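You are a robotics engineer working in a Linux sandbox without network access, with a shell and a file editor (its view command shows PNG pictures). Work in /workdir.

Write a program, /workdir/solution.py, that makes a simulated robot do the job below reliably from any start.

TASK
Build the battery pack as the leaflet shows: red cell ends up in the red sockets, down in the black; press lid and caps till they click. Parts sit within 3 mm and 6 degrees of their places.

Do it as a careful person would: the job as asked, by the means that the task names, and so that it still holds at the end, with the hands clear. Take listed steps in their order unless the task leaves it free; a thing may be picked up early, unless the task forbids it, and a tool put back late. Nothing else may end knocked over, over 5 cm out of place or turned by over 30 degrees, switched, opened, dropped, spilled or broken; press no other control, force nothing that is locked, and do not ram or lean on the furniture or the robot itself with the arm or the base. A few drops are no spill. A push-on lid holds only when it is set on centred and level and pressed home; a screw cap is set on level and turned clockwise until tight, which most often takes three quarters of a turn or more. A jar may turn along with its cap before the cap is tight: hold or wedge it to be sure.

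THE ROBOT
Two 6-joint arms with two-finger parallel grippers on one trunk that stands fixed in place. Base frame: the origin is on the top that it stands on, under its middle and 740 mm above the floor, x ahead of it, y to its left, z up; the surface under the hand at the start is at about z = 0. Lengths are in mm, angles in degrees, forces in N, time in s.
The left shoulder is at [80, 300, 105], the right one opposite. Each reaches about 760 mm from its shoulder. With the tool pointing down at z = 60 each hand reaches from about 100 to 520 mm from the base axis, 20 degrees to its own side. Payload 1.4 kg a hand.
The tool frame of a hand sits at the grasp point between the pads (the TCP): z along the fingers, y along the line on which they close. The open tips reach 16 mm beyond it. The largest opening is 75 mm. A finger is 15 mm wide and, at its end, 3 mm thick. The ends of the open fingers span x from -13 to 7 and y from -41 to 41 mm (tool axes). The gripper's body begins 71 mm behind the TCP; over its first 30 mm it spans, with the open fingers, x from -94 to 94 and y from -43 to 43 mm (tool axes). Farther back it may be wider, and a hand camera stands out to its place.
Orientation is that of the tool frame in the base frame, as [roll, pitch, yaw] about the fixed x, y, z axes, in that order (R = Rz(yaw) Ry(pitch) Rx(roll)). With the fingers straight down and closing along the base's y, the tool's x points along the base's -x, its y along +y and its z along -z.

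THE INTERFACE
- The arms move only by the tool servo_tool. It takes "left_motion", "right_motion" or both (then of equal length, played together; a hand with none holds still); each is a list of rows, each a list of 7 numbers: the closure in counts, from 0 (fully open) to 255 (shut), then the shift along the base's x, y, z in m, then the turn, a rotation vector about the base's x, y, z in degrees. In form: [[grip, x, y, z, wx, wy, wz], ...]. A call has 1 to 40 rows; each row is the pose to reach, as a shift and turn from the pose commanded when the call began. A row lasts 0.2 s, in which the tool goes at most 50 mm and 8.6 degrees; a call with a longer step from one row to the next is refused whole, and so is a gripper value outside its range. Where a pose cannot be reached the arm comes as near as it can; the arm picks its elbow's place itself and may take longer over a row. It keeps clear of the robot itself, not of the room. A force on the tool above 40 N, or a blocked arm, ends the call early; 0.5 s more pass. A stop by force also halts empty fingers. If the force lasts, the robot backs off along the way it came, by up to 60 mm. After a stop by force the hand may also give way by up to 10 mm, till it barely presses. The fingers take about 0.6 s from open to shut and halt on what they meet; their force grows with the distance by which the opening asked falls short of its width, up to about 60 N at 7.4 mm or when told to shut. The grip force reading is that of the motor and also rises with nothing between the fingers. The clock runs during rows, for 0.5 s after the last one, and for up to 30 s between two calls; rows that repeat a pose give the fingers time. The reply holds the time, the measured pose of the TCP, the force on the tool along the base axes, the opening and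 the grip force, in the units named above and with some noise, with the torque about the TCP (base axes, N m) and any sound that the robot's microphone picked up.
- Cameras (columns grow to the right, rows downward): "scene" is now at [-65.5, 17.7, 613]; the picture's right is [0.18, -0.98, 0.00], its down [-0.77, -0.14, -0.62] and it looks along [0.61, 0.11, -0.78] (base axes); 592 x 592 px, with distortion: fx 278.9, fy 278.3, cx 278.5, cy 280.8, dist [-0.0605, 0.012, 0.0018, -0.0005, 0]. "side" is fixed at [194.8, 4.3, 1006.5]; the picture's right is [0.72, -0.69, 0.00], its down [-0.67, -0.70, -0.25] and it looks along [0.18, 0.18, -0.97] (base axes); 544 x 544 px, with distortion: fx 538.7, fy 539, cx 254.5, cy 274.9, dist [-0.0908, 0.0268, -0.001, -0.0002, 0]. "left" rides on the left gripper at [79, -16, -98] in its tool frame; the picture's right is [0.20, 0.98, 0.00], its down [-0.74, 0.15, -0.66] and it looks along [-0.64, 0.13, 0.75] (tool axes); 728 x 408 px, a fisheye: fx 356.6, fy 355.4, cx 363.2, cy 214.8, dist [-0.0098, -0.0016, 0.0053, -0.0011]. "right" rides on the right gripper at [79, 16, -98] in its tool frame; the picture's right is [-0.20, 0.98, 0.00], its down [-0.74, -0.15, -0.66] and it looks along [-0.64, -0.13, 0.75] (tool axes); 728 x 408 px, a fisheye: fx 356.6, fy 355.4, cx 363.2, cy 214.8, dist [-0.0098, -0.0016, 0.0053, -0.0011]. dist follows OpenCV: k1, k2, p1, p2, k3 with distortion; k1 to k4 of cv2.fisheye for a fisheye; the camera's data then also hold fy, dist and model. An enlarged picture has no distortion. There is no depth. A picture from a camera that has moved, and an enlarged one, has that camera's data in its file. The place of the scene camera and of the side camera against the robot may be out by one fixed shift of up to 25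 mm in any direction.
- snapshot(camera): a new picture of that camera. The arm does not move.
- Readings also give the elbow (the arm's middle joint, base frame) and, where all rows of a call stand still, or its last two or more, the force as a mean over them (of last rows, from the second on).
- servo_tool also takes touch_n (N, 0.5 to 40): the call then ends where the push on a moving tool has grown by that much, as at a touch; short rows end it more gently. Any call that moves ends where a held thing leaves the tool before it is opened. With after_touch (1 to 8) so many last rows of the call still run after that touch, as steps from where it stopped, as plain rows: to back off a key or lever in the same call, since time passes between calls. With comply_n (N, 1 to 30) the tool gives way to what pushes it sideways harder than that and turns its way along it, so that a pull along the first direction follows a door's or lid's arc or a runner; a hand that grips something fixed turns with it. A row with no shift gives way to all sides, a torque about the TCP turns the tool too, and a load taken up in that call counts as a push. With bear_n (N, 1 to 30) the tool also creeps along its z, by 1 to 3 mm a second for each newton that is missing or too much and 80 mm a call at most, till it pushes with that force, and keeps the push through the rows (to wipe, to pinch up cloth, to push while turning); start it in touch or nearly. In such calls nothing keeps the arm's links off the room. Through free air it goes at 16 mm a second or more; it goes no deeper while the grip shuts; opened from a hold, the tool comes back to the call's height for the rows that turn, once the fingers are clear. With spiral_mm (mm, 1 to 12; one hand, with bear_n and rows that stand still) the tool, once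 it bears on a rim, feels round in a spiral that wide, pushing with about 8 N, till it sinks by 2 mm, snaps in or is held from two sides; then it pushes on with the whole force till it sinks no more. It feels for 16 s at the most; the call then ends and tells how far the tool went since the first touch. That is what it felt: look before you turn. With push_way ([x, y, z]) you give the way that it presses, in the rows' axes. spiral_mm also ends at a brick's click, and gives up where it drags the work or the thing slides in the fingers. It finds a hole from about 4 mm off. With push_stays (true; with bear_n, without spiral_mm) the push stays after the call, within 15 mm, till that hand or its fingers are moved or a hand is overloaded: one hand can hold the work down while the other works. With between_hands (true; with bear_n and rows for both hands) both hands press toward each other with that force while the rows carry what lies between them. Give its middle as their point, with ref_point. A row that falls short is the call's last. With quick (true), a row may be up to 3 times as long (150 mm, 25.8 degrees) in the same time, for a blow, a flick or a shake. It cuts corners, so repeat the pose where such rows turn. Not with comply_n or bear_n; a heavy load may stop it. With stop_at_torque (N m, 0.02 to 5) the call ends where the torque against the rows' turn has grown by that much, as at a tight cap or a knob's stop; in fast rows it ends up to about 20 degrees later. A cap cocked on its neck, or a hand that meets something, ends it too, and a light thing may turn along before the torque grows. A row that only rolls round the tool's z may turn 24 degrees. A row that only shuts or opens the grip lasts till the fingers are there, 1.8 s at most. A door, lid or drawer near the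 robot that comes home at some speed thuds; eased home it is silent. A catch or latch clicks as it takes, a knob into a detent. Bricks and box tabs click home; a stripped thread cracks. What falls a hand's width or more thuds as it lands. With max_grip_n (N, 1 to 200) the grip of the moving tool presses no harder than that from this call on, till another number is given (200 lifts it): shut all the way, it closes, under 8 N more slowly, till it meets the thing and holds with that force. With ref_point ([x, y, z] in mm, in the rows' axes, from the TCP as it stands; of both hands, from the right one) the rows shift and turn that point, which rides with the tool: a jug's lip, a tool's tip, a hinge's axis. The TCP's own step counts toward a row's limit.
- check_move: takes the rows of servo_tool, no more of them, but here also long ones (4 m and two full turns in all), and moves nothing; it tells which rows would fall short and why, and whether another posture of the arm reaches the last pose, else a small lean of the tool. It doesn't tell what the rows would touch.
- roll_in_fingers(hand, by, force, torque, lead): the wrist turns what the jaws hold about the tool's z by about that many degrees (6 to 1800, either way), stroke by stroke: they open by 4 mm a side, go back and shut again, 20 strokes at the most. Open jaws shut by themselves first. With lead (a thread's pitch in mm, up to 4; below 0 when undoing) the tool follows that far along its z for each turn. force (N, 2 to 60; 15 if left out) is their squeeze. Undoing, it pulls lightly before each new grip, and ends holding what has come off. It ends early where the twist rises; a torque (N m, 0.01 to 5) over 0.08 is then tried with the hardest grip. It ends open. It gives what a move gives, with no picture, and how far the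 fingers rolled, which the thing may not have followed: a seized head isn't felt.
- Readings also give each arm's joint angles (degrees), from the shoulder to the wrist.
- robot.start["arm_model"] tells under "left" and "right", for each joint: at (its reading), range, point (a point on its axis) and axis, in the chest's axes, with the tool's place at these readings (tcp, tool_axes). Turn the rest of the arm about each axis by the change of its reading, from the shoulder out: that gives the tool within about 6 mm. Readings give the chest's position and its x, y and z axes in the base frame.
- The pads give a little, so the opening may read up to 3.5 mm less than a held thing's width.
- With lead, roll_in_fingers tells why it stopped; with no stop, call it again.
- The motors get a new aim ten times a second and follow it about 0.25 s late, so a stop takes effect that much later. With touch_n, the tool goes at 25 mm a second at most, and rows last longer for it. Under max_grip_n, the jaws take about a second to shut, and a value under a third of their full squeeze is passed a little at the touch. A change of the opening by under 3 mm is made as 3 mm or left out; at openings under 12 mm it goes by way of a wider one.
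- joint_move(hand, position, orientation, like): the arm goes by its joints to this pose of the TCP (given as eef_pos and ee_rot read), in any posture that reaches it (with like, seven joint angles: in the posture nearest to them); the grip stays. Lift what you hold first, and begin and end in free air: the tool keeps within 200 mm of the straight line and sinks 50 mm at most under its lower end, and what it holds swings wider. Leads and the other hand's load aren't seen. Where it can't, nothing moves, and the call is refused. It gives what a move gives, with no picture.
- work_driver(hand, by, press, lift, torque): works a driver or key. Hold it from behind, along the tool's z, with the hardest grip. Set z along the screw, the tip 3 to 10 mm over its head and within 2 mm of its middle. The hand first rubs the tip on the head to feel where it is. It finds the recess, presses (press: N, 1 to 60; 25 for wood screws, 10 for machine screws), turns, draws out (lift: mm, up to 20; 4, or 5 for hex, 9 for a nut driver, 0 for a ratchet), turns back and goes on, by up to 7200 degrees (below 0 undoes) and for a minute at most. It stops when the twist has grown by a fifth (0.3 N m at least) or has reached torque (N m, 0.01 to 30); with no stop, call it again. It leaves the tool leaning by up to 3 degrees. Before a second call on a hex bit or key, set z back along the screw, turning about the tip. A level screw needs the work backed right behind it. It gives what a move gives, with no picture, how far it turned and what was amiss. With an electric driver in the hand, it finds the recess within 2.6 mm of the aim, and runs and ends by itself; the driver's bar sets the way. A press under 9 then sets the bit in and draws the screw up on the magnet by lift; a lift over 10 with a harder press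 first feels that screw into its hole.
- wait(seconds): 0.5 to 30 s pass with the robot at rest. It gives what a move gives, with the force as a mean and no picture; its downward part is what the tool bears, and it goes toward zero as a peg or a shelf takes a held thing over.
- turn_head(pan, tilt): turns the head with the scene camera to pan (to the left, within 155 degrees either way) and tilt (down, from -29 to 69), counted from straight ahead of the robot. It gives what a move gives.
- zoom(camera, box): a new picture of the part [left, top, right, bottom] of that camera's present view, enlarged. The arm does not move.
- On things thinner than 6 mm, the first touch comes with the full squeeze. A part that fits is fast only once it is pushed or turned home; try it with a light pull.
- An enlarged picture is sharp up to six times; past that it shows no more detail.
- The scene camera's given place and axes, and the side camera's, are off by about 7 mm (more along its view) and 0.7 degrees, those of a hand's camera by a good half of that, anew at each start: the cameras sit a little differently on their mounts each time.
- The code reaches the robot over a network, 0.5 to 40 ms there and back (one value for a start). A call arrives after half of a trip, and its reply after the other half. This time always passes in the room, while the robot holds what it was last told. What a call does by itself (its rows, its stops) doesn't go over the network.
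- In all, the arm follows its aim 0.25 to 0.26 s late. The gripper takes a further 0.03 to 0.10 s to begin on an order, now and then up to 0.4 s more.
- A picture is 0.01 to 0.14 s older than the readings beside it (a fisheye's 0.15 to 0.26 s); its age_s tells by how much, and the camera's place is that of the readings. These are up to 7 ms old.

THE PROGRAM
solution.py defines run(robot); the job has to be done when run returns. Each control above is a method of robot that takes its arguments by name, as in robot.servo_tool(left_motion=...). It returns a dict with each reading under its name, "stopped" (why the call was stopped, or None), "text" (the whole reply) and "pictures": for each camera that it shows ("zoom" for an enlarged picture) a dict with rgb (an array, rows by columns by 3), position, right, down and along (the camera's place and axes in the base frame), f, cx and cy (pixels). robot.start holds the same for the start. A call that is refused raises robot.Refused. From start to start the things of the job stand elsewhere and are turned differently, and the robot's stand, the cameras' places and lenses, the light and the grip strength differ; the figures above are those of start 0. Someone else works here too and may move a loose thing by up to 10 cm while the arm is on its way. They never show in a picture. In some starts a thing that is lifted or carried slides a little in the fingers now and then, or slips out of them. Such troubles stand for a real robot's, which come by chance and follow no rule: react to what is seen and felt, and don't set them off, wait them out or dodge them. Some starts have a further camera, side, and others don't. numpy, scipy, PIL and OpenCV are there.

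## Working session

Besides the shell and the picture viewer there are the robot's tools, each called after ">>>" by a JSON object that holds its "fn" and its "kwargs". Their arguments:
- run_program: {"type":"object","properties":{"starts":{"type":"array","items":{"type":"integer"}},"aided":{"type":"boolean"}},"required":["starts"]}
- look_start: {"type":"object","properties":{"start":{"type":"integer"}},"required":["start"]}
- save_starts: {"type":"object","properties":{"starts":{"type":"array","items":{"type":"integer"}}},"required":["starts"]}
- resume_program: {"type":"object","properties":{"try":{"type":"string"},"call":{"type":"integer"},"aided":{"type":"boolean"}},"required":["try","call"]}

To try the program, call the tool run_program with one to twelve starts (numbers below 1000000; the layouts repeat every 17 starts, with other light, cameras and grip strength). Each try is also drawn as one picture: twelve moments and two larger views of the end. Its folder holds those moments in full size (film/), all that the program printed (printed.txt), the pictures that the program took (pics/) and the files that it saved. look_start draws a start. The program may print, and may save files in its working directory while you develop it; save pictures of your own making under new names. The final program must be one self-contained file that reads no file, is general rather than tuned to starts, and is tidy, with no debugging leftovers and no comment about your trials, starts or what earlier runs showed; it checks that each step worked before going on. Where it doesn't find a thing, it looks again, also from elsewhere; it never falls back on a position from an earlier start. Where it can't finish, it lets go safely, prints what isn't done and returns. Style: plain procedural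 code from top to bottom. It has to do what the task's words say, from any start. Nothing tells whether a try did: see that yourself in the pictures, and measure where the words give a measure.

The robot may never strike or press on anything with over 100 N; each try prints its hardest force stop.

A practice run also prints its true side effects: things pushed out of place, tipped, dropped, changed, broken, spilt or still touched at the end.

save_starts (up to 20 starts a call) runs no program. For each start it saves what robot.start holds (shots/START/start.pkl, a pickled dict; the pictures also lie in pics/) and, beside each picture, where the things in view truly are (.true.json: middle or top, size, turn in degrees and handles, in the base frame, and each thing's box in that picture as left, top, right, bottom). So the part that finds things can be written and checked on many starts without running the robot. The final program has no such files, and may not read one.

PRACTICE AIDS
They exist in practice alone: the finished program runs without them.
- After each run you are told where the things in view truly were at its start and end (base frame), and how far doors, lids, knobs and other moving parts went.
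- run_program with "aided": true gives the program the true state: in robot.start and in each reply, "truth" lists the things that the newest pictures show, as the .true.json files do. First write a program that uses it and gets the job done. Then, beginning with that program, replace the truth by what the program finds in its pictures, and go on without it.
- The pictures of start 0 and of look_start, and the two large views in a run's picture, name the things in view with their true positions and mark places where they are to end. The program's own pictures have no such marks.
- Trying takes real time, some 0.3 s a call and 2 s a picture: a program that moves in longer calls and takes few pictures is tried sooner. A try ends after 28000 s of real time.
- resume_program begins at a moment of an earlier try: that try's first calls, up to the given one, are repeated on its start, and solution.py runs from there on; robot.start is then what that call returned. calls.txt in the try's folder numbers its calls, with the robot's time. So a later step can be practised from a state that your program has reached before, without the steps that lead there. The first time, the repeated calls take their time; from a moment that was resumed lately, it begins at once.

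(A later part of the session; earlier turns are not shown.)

```bash
cd /workdir/dev; cat pB_job.py
```

```text
# ---------------------------------------------------------------- taking up, setting down, pressing and shoving

RISES = ((60, 0), (40, 30), (0, 60), (0, 40), (30, 0), (0, 20))
FEELING = ((0, 0), (0, 0), (1.3, 0), (-1.3, 0), (0, 1.3), (0, -1.3), (1.6, 1.6), (-1.6, -1.6), (1.6, -1.6), (-1.6, 1.6))
CLICKING, PRESSES = ("lid",) + CAPS, (12, 20, 28, 36, 45, 55, 66, 78)


def spoken(thing):
    return thing["kind"].replace("_", " ")


def known(*things):
    return all(named(thing["name"]) is thing for thing in things)


def lift_of(thing):
    """How far a thing has to rise to be free of where it stands."""
    low = apply(place_of(thing), SHAPES[thing["kind"]]["points"])[:, 2].min()
    return 12.0 if low < 2.5 else 30.0 if thing["kind"] == "cell" else 24.0


def workable(hand, T, opening, lift, thing):
    """Whether a planned tool pose still does, now that the places are known better."""
    solids = obstacles(hand, (thing["name"],))
    return np.isfinite(ease(hand, T[None], lift, 0.8) + tightness(hand, T[None], opening, lift, solids, -0.2))[0]


def withdraw(hand):
    """Takes the empty hand back from where it worked."""
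    near = tool_of(hand) @ shift(0, 0, -30)
    return glide(hand, near, over(hand, near, jaws_of(hand), ((40, 30),) + RISES), step=20.0)


def approach(hand, thing, tool, opening, lift, short=0.0):
    """Takes the hand, looking again and again, to a tool pose at a thing, or so far short above it.
    Gives that pose as it then stands, or None if the hand did not get there."""
    name, grasp = thing["name"], inv(place_of(thing)) @ tool

    def aim(back):
        return shift(0, 0, short) @ place_of(thing) @ grasp @ shift(0, 0, -back)

    if abs(jaws_of(hand) - opening) > 1.5:
        set_jaws(hand, opening)
    high, sighted = over(hand, aim(30), opening, RISES), bool(thing["seat"] or thing["failures"])
    if not travel(hand, postures(hand, high)[0]):
        trace("not travelled", name)
        return None
    for back in (None, 30, 16):
        arrived = back is None or (glide(hand, aim(back), step=20.0) and np.linalg.norm(force_on(hand)) < 16)
        sighted |= bool(arrived and look(hand, name)[name])
        if not sighted and known(thing):
            sighted = thing["sure"] = bool(look_from_head(place_of(thing)[:3, 3], 60, name)[name])
        distance, degrees = gap(aim(0), tool) if known(thing) else (np.inf, 0)
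        if not (arrived and thing["sure"] and distance < 40 and degrees < 25
                and workable(hand, place_of(thing) @ grasp, opening, lift, thing)):
            trace("not seen or not workable", name, arrived, sighted, distance, degrees, state=True)
            if back:
                glide(hand, high)
            return None
    trace("before touching", name, state=True)
    if settle(hand, aim(16), 0.8) and glide(hand, aim(0), step=5.0, touch_n=20.0):
        return place_of(thing) @ grasp
    withdraw(hand)
    return None


def take_up(move):
    """Grips a thing and lifts it. Tells whether it is in the hand, and free of what it stood in."""
    hand, thing, grasp, lift = move["hand"], move["thing"], move["grasp"], move["start"]["lift"]
    opening = move["width"] + PICK_PLAY
    thing["T"] = inv(frame_of(thing["on"])) @ move["at"]
    if approach(hand, thing, move["at"] @ grasp, opening, lift) is None:
        return False
    set_jaws(hand, 0)
    gripped, base, drop = tool_of(hand), standing_in(thing), dismiss if jaws_of(hand) < 1 else forget
    if -4.5 < jaws_of(hand) - move["width"] < 2:
        note_grip(hand, thing, move["width"], grasp)
        lifted = glide(hand, shift(0, 0, lift) @ gripped, step=10.0) and still_held(hand)
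        if not (lifted and base and came_along(hand, thing, base)):
            return lifted
        print("The %s stuck in the %s." % (spoken(thing), spoken(base)))
        glide(hand, gripped, step=5.0)
        loosen(base, MOVED)
    trace("bad width or stuck", jaws_of(hand), move["width"])
    drop(thing)
    set_jaws(hand, opening)
    withdraw(hand)
    look(hand)
    return False


def note_grip(hand, thing, width, grasp):
    """The pads centre and square what they grip, and may shift it a little along themselves."""
    hand_over(thing, hand)
    thing.update(seat=None, width=width)
    NOW["fitting"] = None
    H = np.eye(len(BELIEF["cov"]))[BELIEF["rows"][thing["name"]]]
    loosen(thing, variances(0.3, 4, 0.3, 5, 0.7, 5))
    axis = thing["T"][:3, :3] @ grasp[:3, 1]
    middle = apply(thing["T"], apply(grasp, [0, 0, PAD_END]))
    H = inv(lever(shift(*middle))) @ lever(shift(*thing["T"][:3, 3])) @ H
    info = np.diag([0, 1 / 0.2 ** 2, 0, 1 / 0.5 ** 2, 0, 1 / 0.5 ** 2])
    correct(H, info, info @ np.r_[0, -middle[1], 0, np.degrees(np.cross(axis, EY))])


def let_go(thing):
    """Lowers a held thing by feel alone, where it is if there is room or else onto a free spot, and opens the jaws."""
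    hand, opening = thing["on"], min(thing["width"] + 2 * PICK_PLAY, 75)
    points = apply(place_of(thing), SKINS[thing["kind"]]["points"])
    down = shift(0, 0, -points[:, 2].min())
    low = down @ tool_of(hand)
    free = min(distances(apply(down, points)[None], 0.0, obstacles(hand))[0], bench_room(points).min() - 20) > 3
    move = None if free and workable(hand, low, opening, 8, thing) else plan_aside(thing)
    if move:
        aside = move["to"] @ move["grasp"]
        arrived = travel(hand, postures(hand, over(hand, aside, jaws_of(hand), ((0, 70), (0, 40), (0, 20))))[0])
        low = aside if arrived else shift(0, 0, -tool_of(hand)[2, 3]) @ tool_of(hand)
    glide(hand, low, step=5.0, touch_n=18.0)
    forget(thing)
    set_jaws(hand, opening)
    withdraw(hand)


def still_held(hand):
    """Whether the jaws are still as wide as what they took. What has slipped and caught again is put down."""
    thing = held_by(hand)
    if thing and jaws_of(hand) < thing["width"] - 6:
        print("The %s slipped in the %s hand." % (spoken(thing), hand))
        drive(hand, [], still=6)
        if jaws_of(hand) > 0.5:
            let_go(thing)
        else:
            forget(thing)
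    return held_by(hand) is not None


def lower(hand, aim, sink):
    """Lowers the held thing from just over its place. Tells whether it got all the way in."""
    up = max(sink - 6.0, -2.0)
    while True:
        arrived = glide(hand, shift(0, 0, up) @ aim, step=4.0, touch_n=22.0)
        left = tool_of(hand)[2, 3] - aim[2, 3]
        trace("lower", round(up, 1), "left", round(left, 1), force_on(hand))
        if not arrived or up < -5 or (up < 0 and left < 1.5) or left - up > (4 if force_on(hand)[2] > 10 else 6):
            return left < (2.5 if sink else 6.0)
        up = -1.5 if left < sink - 4 and up > 0 else up - 4


def line_up(hand, thing, base, height, aim, thorough):
    """From a height over its place, looks at the held thing and at what it goes on. Tells whether both are there."""
    things = [t for t in (thing, base) if t]
    names = [t["name"] for t in things]
    if height is not None and not (settle(hand, aim(height)) and still_held(hand)):
        return False
    loosen(thing, SLIPPED / 250)
    verdicts = look(hand, *names)
    if height is not None and base and known(base) and (thorough or not all(verdicts[name] for name in names)):
        look_from_head(place_of(thing)[:3, 3], 40 + SHAPES[thing["kind"]]["radius"], *names)
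    if verdicts[names[0]] is False:
        loosen(thing, SLIPPED)
    return known(*things) and verdicts[names[0]] is not False


def set_down(move):
    """Puts the held thing in its place, lets go and draws back. Tells whether it sits there."""
    hand, goal, thing = move["hand"], move["goal"], move["thing"]
    base, sink = named(goal.get("base")), goal["sink"]
    NOW["fitting"] = thing["name"] if goal.get("seat") and thing["kind"] in CLICKING else None
    local, opening = inv(frame_of(goal.get("base"))) @ move["to"], thing["width"] + goal["play"]

    def aim(up=0.0):
        return shift(0, 0, up) @ frame_of(goal.get("base")) @ local @ inv(thing["T"])

    def ready(height):
        thorough = thing["kind"] not in ("cell", "bridge") or height == sink + 3
        return line_up(hand, thing, base, height, aim, thorough) and workable(hand, aim(), opening, goal["lift"], thing)

    high = over(hand, aim(goal["lift"]), jaws_of(hand), ((0, 40), (0, 25), (25, 10), (0, 12)))
    if not (travel(hand, postures(hand, high)[0]) and still_held(hand) and ready(None)):
        trace("not ready high", thing["name"], state=True)
        return False
    placed, felt = False, 0
    for x, y in (FEELING if base else FEELING[:2]) if ready(goal["lift"]) else ():
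        if not ready(sink + 3) or not settle(hand, shift(x, y, 0) @ aim(sink + 3)):
            break
        trace("before lowering", thing["name"], np.sqrt(np.diag(doubt(thing["name"], goal.get("base"), place_of(thing)))), state=True)
        placed, felt = (lower(hand, shift(x, y, 0) @ aim(), sink) and still_held(hand)) or thing["clicked"], felt + 1
        if placed or not glide(hand, aim(sink + 3), step=6.0):
            break
        loosen(thing, SLIPPED / 10)
    if not placed:
        trace("not placed", thing["name"], state=True)
        glide(hand, shift(0, 0, goal["lift"]) @ tool_of(hand), high, step=10.0)
        thing.update(failures=thing["failures"] + 2 * (felt > 2), sense=0.0)
        return False
    hand_over(thing, goal.get("base"))
    enlist(thing["name"], variances([0.7] * 3, [1.5] * 3))
    local = local @ inv(move["to"]) @ move["rest"]
    thing.update(T=local, seat=goal["seat"] if thing["clicked"] else None)
    ease_off(hand)
    set_jaws(hand, opening)
    withdraw(hand)
    return sits(hand, thing, base, local, goal.get("seat"))


def sits(hand, thing, base, local, seat):
    """Checks by eye that a thing that was let go is where it was put, and only then counts its seat as filled."""
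    names, middle = [t["name"] for t in (thing, base) if t], place_of(thing)[:3, 3]
    for attempt in range(3 if seat else 1):
        if attempt == 0:
            verdict = look(hand, *names)[thing["name"]]
        else:
            verdict = look_from_head(middle, 90, *names)[thing["name"]] if attempt == 1 else inspect(thing)
        if not known(thing):
            return False
        off = misfit(thing, frame_of(thing["on"]) @ local)
        trace("after release", thing["name"], verdict, round(off, 2), state=True)
        if verdict and off < 0.8:
            break
    if verdict is False and not thing["clicked"]:
        forget(thing)
    elif seat and (off < 1 or thing["clicked"]):
        thing.update(seat=seat, sure=True, T=local if thing["kind"] in CAPS else thing["T"])
    elif seat:
        hand_over(thing, None)
    return thing["seat"] == seat and known(thing)


def press(thing):
    """Presses a seated thing with the shut fingertips, ever harder, till it clicks. Tells whether it did."""
    way = plan_press(thing)
    if not way:
        move = plan_room(lambda: plan_press(thing))
        if move:
            shove(move)
        return False
    hand, tool = way[0], approach(way[0], thing, way[1], 0.0, 8, 4.0)
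    if tool is None:
        return thing["clicked"]
    NOW["fitting"] = thing["name"]
    glide(hand, tool, step=2.0)
    for force in PRESSES[:5 + 2 * thing["failures"]]:
        stopped = drive(hand, [bearing(hand, tool, force)], step=4.0)["stopped"]
        trace("pressing", force, force_on(hand), tool_of(hand)[:3, 3] - tool[:3, 3], int(thing["clicked"]), state=True)
        if stopped or thing["clicked"]:
            break
    glide(hand, tool, shift(0, 0, 8) @ tool, step=8.0)
    withdraw(hand)
    look(hand, thing["name"], "holder")
    return thing["clicked"]


def shove(move):
    """Slides a thing over the bench, and looks for it anew. Tells whether the hand made the whole stroke."""
    hand, thing, opening, slide = move["hand"], move["thing"], move["opening"], move["slide"]
    tool = approach(hand, thing, move["tool"], opening, 8, 0.0 if opening else 5.0)
    if tool is None:
        return False
    SHOVED_FROM.append(place_of(thing)[:2, 3])
    way = [shift(*share * slide) @ tool for share in np.linspace(0, 1, int(np.linalg.norm(slide) / 12) + 1)]
    if opening:
        set_jaws(hand, 0)
        done = glide(hand, *[shift(0, 0, 2 * (thing["kind"] in ROUND)) @ T for T in way], way[-1], step=10.0)
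        short = (way[-1] - tool_of(hand))[:3, 3] * [1, 1, 0]
        if done and np.linalg.norm(short) > 6:
            done = glide(hand, shift(*short) @ way[-1], step=6.0)
            ease_off(hand)
        set_jaws(hand, opening)
    else:
        sag = 14 if thing["kind"] in ROUND else 5
        for T in way:
            done = not drive(hand, [bearing(hand, T, 9.0)], step=6.0, still=0)["stopped"] and tool_of(hand)[2, 3] > T[2, 3] - sag
            trace("dragging", tool_of(hand)[:3, 3] - T[:3, 3], thing["name"], state=True)
            if not done:
                break
        glide(hand, shift(0, 0, max(T[2, 3] - tool_of(hand)[2, 3], 0) + 8) @ tool_of(hand), step=8.0)
    withdraw(hand)
    for moved in [t for t in riders_of(thing) if not t["seat"]] + [thing]:
        forget(moved)
    look(hand)
    trace("after shove", thing["name"], state=True)
    return done


# ---------------------------------------------------------------- the job

def unclicked():
    return [thing for thing in THINGS + ASIDE if thing["seat"] and thing["kind"] in CLICKING and not thing["clicked"]]


def in_hand():
    return next((thing for thing in THINGS if thing["on"] in HANDS), None)


def start_at(thing):
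    return station(thing["kind"], place_of(thing), lift_of(thing), PICK_PLAY, 2.0 * thing["failures"], thing=thing)


def plan_aside(thing):
    """The move that sets a thing down on a free spot of the bench."""
    for fine in (False, True):
        spots = [stop for stop in stopovers(thing, fine) if "base" not in stop]
        move = spots and plan(thing["kind"], [start_at(thing)], spots, fine=fine)
        if move:
            return move
    return None


def best_move(things, seats):
    """The best move toward setting one of these things, all of one kind, in one of the places, the far ones first."""
    holder, held, kind = place_of(named("holder")), in_hand(), things[0]["kind"]
    starts = [start_at(thing) for thing in things]
    foot = FOOT[held["on"] if held else min(HANDS, key=lambda hand: np.linalg.norm(FOOT[hand] - holder[:3, 3]))]
    away = np.array([np.linalg.norm((holder @ seat["T"])[:3, 3] - foot) for seat in seats])
    goals = [station(kind, holder @ seat["T"], seat["sink"] + 8, DROP_PLAY, cost,
                     seat=seat["name"], sink=seat["sink"], base="holder")
             for seat, cost in zip(seats, np.minimum((away.max() - away) / 15, 3))]
    move = plan(kind, starts, goals) or plan(kind, starts, goals, fine=True)
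    for fine in (False, True):
        if move is None or move["cost"] > (25 if fine else 14):
            move = cheapest([move] + [plan(kind, [start], goals, stopovers(start["thing"], fine), fine) for start in starts])
    if held:
        return move or plan_aside(held)
    stuck = [move["thing"]] * (move["thing"]["failures"] > 2) if move else [thing for thing in things if not plan_aside(thing)]
    racked = named("rack") and any(standing_in(thing) is named("rack") for thing in stuck)
    stuck = [thing for thing in stuck if lift_of(thing) < 20]
    return (cheapest(map(plan_shove, stuck)) or (racked and plan_drag(named("rack"))) or move
            or cheapest(plan_rake(thing) for thing in stuck if kind in ROUND))


def wanted_for(seats):
    return [t for t in THINGS if not t["seat"] and t["on"] not in HANDS and any(seat["kind"] == t["kind"] for seat in seats)]


def next_move(seats):
    held, kinds = in_hand(), [seat["kind"] for seat in seats]
    if held and (held["failures"] > 2 or held["kind"] not in kinds):
        return plan_aside(held)
    loose = [held] if held else wanted_for(seats)
    for kind in dict.fromkeys(t["kind"] for t in sorted(loose, key=lambda t: (t["failures"] > 4, kinds.index(t["kind"])))):
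        move = best_move([t for t in loose if t["kind"] == kind], [seat for seat in seats if seat["kind"] == kind])
        if move:
            return move
    return None


def carry_out(move):
    thing = move["thing"]
    trace("MOVE", move["hand"], thing["name"], thing["on"], place_of(thing)[:3, 3], *(("slide", move["slide"], "tilt", round(angle(-EZ, move["tool"][:3, 2]))) if "slide" in move else ("->", move["goal"].get("seat") or move["goal"].get("base"), move["to"][:3, 3], "tilt", round(angle(-EZ, (move["at"] @ move["grasp"])[:3, 2])), round(angle(-EZ, (move["to"] @ move["grasp"])[:3, 2])), "grasp", move["grasp"][:3, 3])))
    worked = shove(move) if "slide" in move else set_down(move) if thing["on"] in HANDS else take_up(move)
    if not worked and in_hand():
        drive(move["hand"], [], still=4)
        still_held(move["hand"])
    thing["failures"] = 0 if worked else thing["failures"] + 1
    NOW["setbacks"] += not worked


def search():
    """Looks all round for what is lacking. If that isn't found, the next search will be less wary."""
    scan_round()
    peek_round()
    NOW["wary"] = all_found()


def steps_done():
    filled = [thing["seat"] for thing in THINGS + ASIDE if thing["clicked"] or thing["kind"] not in CLICKING]
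    return [step for step in SEATS if all(seat["name"] in filled for seat in step)]


def work():
    """Goes on step by step till all is done and checked, or till nothing has come of many tries."""
    tries, missed, done, checked = 0, sum(map(lacking, KIT)), 0, len(steps_done())
    while tries < 24:
        trace("state", keep=True)
        doubtful, free = [thing for thing in THINGS if not thing["sure"]], not in_hand()
        if not named("holder") or (free and not doubtful and sum(map(lacking, KIT)) > missed):
            search()
            missed, tries = sum(map(lacking, KIT)), tries + 2
        elif free and doubtful:
            make_sure(doubtful[0])
        elif free and len(steps_done()) > checked:
            check_step(steps_done()[-1])
            checked = len(steps_done())
        elif unclicked():
            thing = unclicked()[0]
            trace("MOVE press", thing["name"])
            thing["failures"] = 0 if press(thing) else thing["failures"] + 1
            if thing["failures"] > 2 and known(thing):
                thing.update(seat=None, failures=0)
        elif open_seats():
            move = next_move(open_seats())
            if not move and free and tries > 3 and wanted_for(open_seats()):
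                move = plan_room(lambda: next_move(open_seats()))
            if move:
                carry_out(move)
            else:
                for thing in [] if in_hand() else wanted_for(open_seats()):
                    dismiss(thing)
                search()
                tries += 4
        else:
            break
        missed, checked = min(missed, sum(map(lacking, KIT))), min(checked, len(steps_done()))
        filled = sum(bool(thing["seat"]) + thing["clicked"] for thing in THINGS + ASIDE)
        tries, NOW["setbacks"] = (0, 0) if filled > done else (tries + 1, NOW["setbacks"])
        done = max(done, filled)


def finish():
    """Lets go of what is still held, takes the hands away and tells how things stand."""
    if in_hand():
        let_go(in_hand())
    for hand in HANDS:
        park(hand)
    filled = [thing["seat"] for thing in THINGS + ASIDE]
    undone = [seat["name"] for step in SEATS for seat in step if seat["name"] not in filled]
    undone += ["click of the " + spoken(thing) for thing in unclicked()]
    print("Not done: " + "; ".join(undone) + "." if undone else "The pack is built.")


def run(robot):
    ROBOT.update(robot=robot, head=robot.start["head pan, tilt"])
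    begin(robot.start)
    fold_arms()
    find_in(picture("scene"), ["leaflet"], 0.25)
    spread_arms()
    try:
        scan_round()
        get_bearings()
        peek_round()
        work()
    except robot.Refused as refusal:
        print("The robot refused a call:", refusal)
    finish()
```

```bash
cd /workdir/dev; cat pA_watch.py
```

```text
# ---------------------------------------------------------------- taking pictures and keeping track of things

MOVED, SLID = variances(8, 8, 0, 0, 0, 8), variances([2.5] * 3, [4] * 3)
SLIPPED = variances(2.5, 0.4, 2.5, 0.8, 4, 0.8)  # along the pads
BENCH = np.array([4.9, 0.06, 0.24, 0.6, 0.12, 0.14])
WHITES = dict(scene=[], left=[], right=[])
MEMORY = {}
NEAR_VIEW, FAR_VIEW = np.array([0.0, -5, 95, 80, 0, 0]), np.array([0.0, 25, 62, 75, 0, 0])


def bench_colour(pic):
    """The commonest colour where a picture should show the bench top."""
    C, (h, w) = eye_of(pic), pic["rgb"].shape[:2]
    px = np.mgrid[8:w:14, 8:h:14].reshape(2, -1).T
    px = px[in_picture(pic, px)]
    d = rays(pic, px) @ C[:3, :3].T
    depth, paint = cast(whole_scene(), C[:3, 3], d)[:2]
    ground = C[:3, 3] + d * depth[:, None]
    c = tints(cv2.blur(pic["rgb"], (3, 3))[px[:, 1], px[:, 0]])
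    near = np.linalg.norm(ground[:, :2] - [330, 0], axis=1) < 600
    weight = (paint == PAINT["table"]) * near * (1 + 9 * BARE[bench_cells(ground)])
    weight = (weight + 0.02) * (np.exp(-0.5 * np.sum(((c - BENCH[:3]) / BENCH[3:]) ** 2, 1)) + 1e-9)
    close = np.exp(-0.5 * np.sum(((c[:, None] - c[::3]) / [0.12, 0.025, 0.035]) ** 2, -1)) * weight[:, None]
    best = close[:, close.sum(0).argmax()]
    return best @ c / best.sum()


def picture(camera, box=None):
    if box is None:
        pic = call("snapshot", camera=camera)["pictures"][camera]
    else:
        pic = call("zoom", camera=camera, box=[int(v) for v in box])["pictures"]["zoom"]
    pic = dict(pic, camera=camera, step=4 if camera in HANDS else 2 if box is None else 3)
    if camera in HANDS:
        note_pose(camera, camera_pose(pic) @ inv(ARMS[camera]["mount"]))
    if box is None:
        WHITES[camera].append(bench_colour(pic))
        MEMORY[camera] = dict(pic)
    develop(pic, np.median(WHITES[camera], 0))
    trace("picture", camera, box, pic["white"], pic=pic)
    return pic


def forget(thing):
    """Drops a thing from what is believed. What sits on the holder is kept aside till that is found again."""
    trace("forget", thing["name"], place_of(thing)[:3, 3])
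    ASIDE.extend(t for t in THINGS if t["on"] == thing["name"] and t["seat"])
    THINGS[:] = [t for t in THINGS if t is not thing and t["on"] != thing["name"]]
    if thing["kind"] == "holder":
        SKINS["holder"] = skin_of("holder")


def dismiss(thing):
    """Forgets a thing that may only have seemed to be there. It takes a clear view to find it there again."""
    GHOSTS.append((thing["kind"], place_of(thing)[:3, 3]))
    NOW["wary"] = True
    forget(thing)


def check_ends(pic, thing, T):
    """Weighs which end of a cap is the open one, from the side by its outline and from an end by the dark of its bore.
    Turns it if need be."""
    scene, C, number = whole_scene(), eye_of(pic), number_of(thing)
    eye = apply(inv(T), C[:3, 3])
    if np.linalg.norm(eye) > pic["f"] / 1.2:
        return
    facing, snug, bore = unit(eye)[2], [0.0, 0.0], 0.0

    def on_end(x, y, r):
        return apply(T, at_height(circle(x, y, r), 11 * np.sign(facing)))

    def brightness(x, y, r):
        return sample(pic["colours"], project(pic, apply(inv(C), on_end(x, y, r))))[:, 0]

    for i, R in enumerate((UP, OVER) if abs(facing) < 0.7 else ()):
        scene[number] = (SHAPES[thing["kind"]], T @ R)
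        seen = fit(pic, C, scene, [number], T @ R, variances([1.5] * 3, 4, 4, 0), search=False)
        outline = seen and seen["edges"]["outside"] == PAINT["table"]
        if seen is None or outline.sum() < 15:
            return
        snug[i] = np.mean((seen["found"] * np.exp(-(seen["left"] / 0.5) ** 2))[outline])
    if abs(facing) > 0.4 and np.all(cast(scene, C[:3, 3], unit(on_end(0, 0, 5.8) - C[:3, 3]))[2] == number):
        dark = max(np.percentile(brightness(x, y, 5.8), 25) - np.median(brightness(x, y, 2))
                   for x in (-1.2, 0, 1.2) for y in (-1.2, 0, 1.2))
        bore = np.sign(facing) * np.clip(3 * (dark - 0.1), -0.25, 0.45)
    thing["sense"] = 0.7 * thing["sense"] + snug[0] - snug[1] - bore
    trace("  capsense", thing["name"], round(snug[0] - snug[1] - bore, 2), round(thing["sense"], 2))
    if thing["sense"] < 0:
        thing.update(T=thing["T"] @ OVER, sense=-thing["sense"])


def check_rest(pic, cap, seen):
    """A cap looks much alike however it rests: tries it the other ways, and takes one that fits plainly better."""
    scene, C, number, form = whole_scene(), eye_of(pic), number_of(cap), SHAPES[cap["kind"]]
    if seen["share"] > 0.8 or np.linalg.norm(cap["T"][:3, 3] - C[:3, 3]) > pic["f"] / 1.7:
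        return seen
    floor, least, best = apply(cap["T"], form["points"])[:, 2].min(), max(seen["share"] + 0.15, 0.6), None
    for R, period in LYING[cap["kind"]]:
        for yaw in range(0, max(period, 1), 30):
            T = flat(*seen["T"][:2, 3], yaw, floor) @ resting(cap["kind"], R)
            scene[number] = (form, T)
            other = fit(pic, C, scene, [number], shift(*T[:3, 3]), variances(2.5, 2.5, 2, 1, 1, 12))
            better = other and other["count"] > 15 and other["share"] > least
            if better and 30 < angle((other["move"] @ T)[:3, 2], seen["T"][:3, 2]) < 150:
                least, best = other["share"], T
    trace("  rest?", cap["name"], round(seen["share"], 2), best is not None and round(least, 2))
    if best is None:
        return seen
    cap.update(T=best, sense=0.0)
    loosen(cap, variances(3, 3, 0, 0, 0, 15))
    return examine(pic, cap) or seen


def check_slots(pic, lid):
    """The lid's slots are all alike and may have been matched one off: tries it a slot farther either way."""
    poses, shares = [lid["T"] @ shift(x, 0, 0) for x in (0, -8, 8)], [0.03, 0, 0]
    for i, T in enumerate(poses):
        lid["T"] = T
        seen = examine(pic, lid)
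        shares[i] += seen["share"] if seen and abs(seen["twist"][0]) < 2 else 0
    trace("  slots", np.round(shares, 2))
    lid["T"] = poses[np.argmax(shares)]


def examine_widely(pic, thing, seen, least):
    """Fits a thing once more as if it had been moved, and gives the better fit.
    The belief stays loose only if that is the new one, which takes at least such a share of its edges."""
    before = BELIEF["cov"].copy()
    loosen(thing, MOVED if thing["on"] is None else SLIPPED if thing["on"] in HANDS else SLID)
    again = examine(pic, thing)
    trace("  again", thing["name"], round(seen["share"], 2), round(seen["surprise"]), again and (round(again["share"], 2), again["twist"]))
    if again and again["share"] > max(least, seen["share"] + (0.15 if seen["surprise"] <= 20 else -0.05)):
        return again
    BELIEF["cov"] = before
    return seen


def sight(pic, thing):
    """Corrects the belief by a thing in a picture. True if it is there, False if it isn't, None if the picture can't tell."""
    seen = examine(pic, thing)
    if seen is None or seen["count"] < 15:
        return None
    spread, loose, held = seen["spread"], thing["on"] is None, thing["on"] in HANDS
    movable = thing["on"] == pic["camera"] if held else thing["failures"] or not (thing["seat"] and thing["sure"])
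    dim = held and thing["kind"] == "black_cap"  # hard to tell from the fingers and the holder
    if movable and (seen["share"] < 0.55 or seen["surprise"] > 20):
        seen = examine_widely(pic, thing, seen, 0.75 if dim else 0.5)
    elif held and not movable and seen["count"] > 60 and (seen["share"] < 0.7 or seen["surprise"] > 20):
        seen = examine_widely(pic, thing, seen, 0.8)
    if loose and thing["kind"] in CAPS:
        seen = check_rest(pic, thing, seen)
    trace("  sight", thing["name"], "share %.2f count %d surprise %.0f spread %.1f" % (seen["share"], seen["count"], seen["surprise"], spread), seen["twist"])
    if seen["share"] < (0.6 if dim else 0.3 if seen["count"] > 200 and seen["surprise"] < 10 else 0.4):
        thing["missed"] += loose and seen["share"] < 0.15 and seen["count"] > 60
        judged = spread < 8 and not (held and seen["share"] > 0.25)
        return False if thing["missed"] > 3 or (judged and absent(pic, thing)) else None
    if seen["surprise"] > 20 and not movable:
        thing["sure"] &= not (thing["seat"] and seen["share"] > 0.7 and seen["count"] > 60)
        return None
    if seen["surprise"] > 60 and loose and thing["kind"] not in FIXTURES:  # it doesn't rest the way it was thought to
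        return False
    absorb(seen)
    thing.update(missed=0, sure=thing["sure"] or bool(seen["share"] > 0.7 and seen["count"] > 25 and not thing["seat"]))
    if thing["kind"] in CAPS and loose:
        check_ends(pic, thing, seen["T"])
    if thing["kind"] == "lid" and not thing["seat"]:
        check_slots(pic, thing)
    return True


def review(pic, wanted=(), most=6):
    """Fits the wanted things and the largest others that a picture shows. What is plainly gone from the bench is forgotten,
    and what seems gone from its seat is put in doubt."""
    view, ranked = inv(eye_of(pic)), []
    for thing in THINGS:
        P = apply(view @ place_of(thing), SKINS[thing["kind"]]["points"][:40])
        shown = (P[:, 2] > 0) & in_picture(pic, project(pic, P))
        size = np.mean(shown * SHAPES[thing["kind"]]["radius"] * pic["f"] / np.linalg.norm(P, axis=1))
        if thing["name"] in wanted or (size > 14 and shown.mean() > 0.25 and thing["kind"] != "leaflet"
                                       and not (thing["seat"] and thing["kind"] == "cell")):
            ranked.append((size, thing))
    verdicts = {}
    for _, thing in sorted(ranked, key=lambda entry: -entry[0]):
        if thing["name"] in wanted or not thing["sure"] or sum(v is not None for v in verdicts.values()) < most:
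            verdicts[thing["name"]] = sight(pic, thing)
    for name, verdict in list(verdicts.items())[:-1]:
        if verdict is False or (verdict is None and name in wanted):
            verdicts[name] = sight(pic, named(name))
    for thing in [named(name) for name, verdict in verdicts.items() if verdict is False]:
        thing["sure"] = thing["on"] in HANDS
        if thing["on"] is None:
            forget(thing)
    return verdicts


def absent(pic, thing):
    """Whether the picture shows, where the thing's colours should be, those of what is behind it."""
    scene, C, number = whole_scene(), eye_of(pic), number_of(thing)
    P = apply(place_of(thing), SKINS[thing["kind"]]["points"])
    px, d = project(pic, apply(inv(C), P)), unit(P - C[:3, 3])
    _, paint, body, _ = cast(scene, C[:3, 3], d)
    k = (body == number) & (paint != PAINT["any"]) & in_picture(pic, px)
    if k.mean() < 0.3:
        return False
    colours, behind = sample(pic["colours"], px[k]), cast(scene[:number] + scene[number + 1:], C[:3, 3], d[k])[1]
    own = np.mean(likeness(colours, paint[k]) > 0.1)
    other = np.mean((likeness(colours, behind) > 0.1) & (behind != PAINT["any"]))
    trace("  absent?", thing["name"], round(own, 2), round(other, 2))
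    return own < 0.4 and other > own + 0.2


def look(hand, *names):
    """Takes a picture with a hand's camera. Tells what it shows of the named things."""
    pic = picture(hand)
    fingers = examine(pic, hand)
    trace("  fingers", fingers and ("share %.2f count %d surprise %.0f" % (fingers["share"], fingers["count"], fingers["surprise"]), fingers["twist"]))
    if fingers and fingers["share"] > 0.4 and jaws_of(hand) > 3 and not held_by(hand):
        absorb(fingers)
    verdicts = review(pic, names)
    find_in(pic, list(KIT)[1:])
    find_in(pic, list(KIT)[1:], 0.45, 0.5)
    trace("looked", view=pic)
    return verdicts


def came_along(hand, thing, base):
    """Whether the hand's camera shows that what a thing stood in has risen with it."""
    pic, scene, number, found = picture(hand), whole_scene(), number_of(base), [(0.45, 0.0)]
    hole = np.r_[place_of(thing)[:2, 3], 20]
    for rise in (0, 11, 22):
        scene[number] = (SHAPES[base["kind"]], shift(0, 0, rise) @ place_of(base))
        seen = fit(pic, eye_of(pic), scene, [number], shift(*hole + rise * EZ), variances([3] * 3, [3] * 3))
        if seen and seen["count"] > 30:
            found.append((seen["share"], apply(seen["move"], hole + rise * EZ)[2] - hole[2]))
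    trace("came along?", base["name"], np.round(found[1:], 2).tolist(), thing["name"], state=True)
    return max(found)[1] > 9


def look_from_head(point, radius, *names):
    """Takes an enlarged picture of what is round a point with the head's camera."""
    for turned in (False, True):
        wide = MEMORY.get("scene") or picture("scene")
        P = apply(inv(eye_of(wide)), point)
        px, half = project(wide, P), np.clip(1.15 * radius * wide["f"] / np.linalg.norm(P), 50, 130)
        if turned or (P[2] > 0 and in_picture(wide, px, half)):
            break
        way = point - eye_of(wide)[:3, 3]
        turn_head(np.degrees(np.arctan2(point[1], point[0] + 100)), np.clip(90 - angle(way, -EZ), 30, 68))
    px = np.clip(px, half, np.array(wide["rgb"].shape[1::-1]) - half)
    pic = picture("scene", np.r_[px - half, px + half])
    verdicts = review(pic, names, 4)
    trace("looked", view=pic)
    return verdicts


def inspect(thing):
    """Takes a hand's camera to where it has a free view of a thing. Tells what that shows of it, or else the head's camera."""
    name, verdict = thing["name"], None
    hand, posture = plan_look(thing) or (None, None)
    if hand and travel(hand, posture):
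        verdict = look(hand, name)[name]
    if verdict is None and named(name) is thing:
        verdict = look_from_head(place_of(thing)[:3, 3], 60, name)[name]
    trace("inspected", name, hand, verdict, state=True)
    return verdict


def make_sure(thing):
    """Settles a doubt about a thing: it is kept if it is seen, or if it is seated and nothing speaks against it."""
    verdict = inspect(thing)
    if thing["on"] and not named(thing["on"]):  # what it sits on is gone, and has to be found first
        return
    thing["sure"] = bool(verdict or thing["clicked"] or (verdict is None and thing["seat"]))
    if not thing["sure"]:
        dismiss(thing)
    elif verdict and thing["seat"] and thing["kind"] != "cell" and not thing["clicked"] and misfit(thing, seat_of(thing)) > 1.2:
        thing["seat"] = None
        hand_over(thing, None)


def check_step(step):
    """Looks over the things of a step that is done. Those that the head's camera can't make out are put in doubt."""
    things = [thing for thing in THINGS if any(thing["seat"] == seat["name"] for seat in step)]
    for hand in HANDS:
        park(hand)
    verdicts = look_from_head(place_of(named("holder"))[:3, 3] + 40 * EZ, 130, "holder", *[thing["name"] for thing in things])
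    for thing in things:
        thing["sure"] = bool(verdicts[thing["name"]])
    trace("checked", verdicts)


def turn_head(pan, tilt):
    if np.abs(np.subtract(NOW["head pan, tilt"], (pan, tilt))).max() > 2:
        call("turn_head", pan=float(np.clip(pan, -150, 150)), tilt=float(tilt))
        MEMORY.pop("scene", None)


def zoom_boxes(pic, votes):
    """Parts of a wide picture that together show all on the bench that may be a lacking thing."""
    paints = [PAINT[MAIN_PAINT[kind]] for kind in list(KIT)[1:] if lacking(kind) > 0]
    odd = (votes["votes"][..., paints].max(-1, initial=0) > 0.3).ravel()
    ground = on_level(pic, eye_of(pic), votes["px"], 10)
    odd &= within_work(ground) & (bench_room(ground) > 0)
    px, distance = votes["px"][odd], np.linalg.norm(ground[odd] - eye_of(pic)[:3, 3], axis=1)
    boxes, size = [], np.array(pic["rgb"].shape[1::-1])
    while len(px) > 1 and len(boxes) < 14:
        half = np.clip(150 * pic["f"] / distance, 50, 75)
        near = np.abs(px[::3, None] - px).max(-1) < 0.65 * half[::3, None]
        best = near.sum(1).argmax()
        if near[best].sum() < 2:
            break
        h = half[::3][best]
        middle = np.clip((px[near[best]].min(0) + px[near[best]].max(0)) / 2, h, size - h)
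        boxes.append(np.r_[middle - h, middle + h])
        px, distance = px[~near[best]], distance[~near[best]]
    return boxes


def scan():
    """Looks over what the head now faces: first the whole, then enlarged parts."""
    wide = picture("scene")
    review(wide, most=30)
    find_in(wide, ["leaflet"], 0.25)
    note_bare(votes_of(wide))
    find_in(wide, ["holder", "rack", "lid", "stand"])
    near = []
    for box in zoom_boxes(wide, votes_of(wide)):
        if any(lacking(kind) for kind in list(KIT)[1:]):
            near.append(picture("scene", box))
            review(near[-1], most=30)
            find_in(near[-1], list(KIT)[1:])
    for pic in near:
        find_in(pic, list(KIT)[1:], 0.25, 0.5)
        trace("looked", view=pic)
    trace("looked", view=wide)


def peek(hand, posture, swings):
    """Looks with a hand's camera from high over the bench, at the first of the swings at which there is room."""
    for swing in swings:
        q = posture + [swing, 0, 0, 0, 0, 0]
        if clearance(hand, q[None], loaded_balls(hand, 75), obstacles(hand))[0][0] > 45 and travel(hand, q):
            return look(hand)


def get_bearings():
    """Each hand looks at the work from two sides, which shows where that hand truly is."""
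    for hand in HANDS:
        way = np.mean([thing["T"][:3, 3] for thing in THINGS if thing["on"] is None], 0) - FOOT[hand]
        for posture, aside in ((NEAR_VIEW, -12), (FAR_VIEW + [0, 0, 0, 0, 12, 30], 12)):
            peek(hand, posture, np.degrees(np.arctan2(way[1], way[0])) + aside + np.array([0, 15, -15, 30, -30, 45, -45]))


def all_found():
    return not any(lacking(kind) for kind in KIT)


def scan_round():
    """Looks for all that is lacking with the head, also to both sides."""
    for hand in HANDS:
        park(hand)
    pan, tilt = ROBOT["head"]
    for turned in (0, 45, -45):
        if not turned or not all_found():
            turn_head(pan + turned, tilt)
            scan()
    trace("survey", {kind: lacking(kind) for kind in KIT if lacking(kind)}, state=True)


def peek_round():
    """Looks for all that is lacking with the hands, all round each arm's foot."""
    for posture in (NEAR_VIEW, FAR_VIEW):
        for hand in sorted(HANDS, key=lambda hand: np.linalg.norm(np.mean([t["T"][:3, 3] for t in THINGS], 0) - FOOT[hand])):
            for swing in (75, 40, 5, -30, -65):
                if not all_found():
                    peek(hand, posture, -SIGN[hand] * swing + np.array([0, 10, -10]))
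    trace("peeked", {kind: lacking(kind) for kind in KIT if lacking(kind)}, state=True)
```

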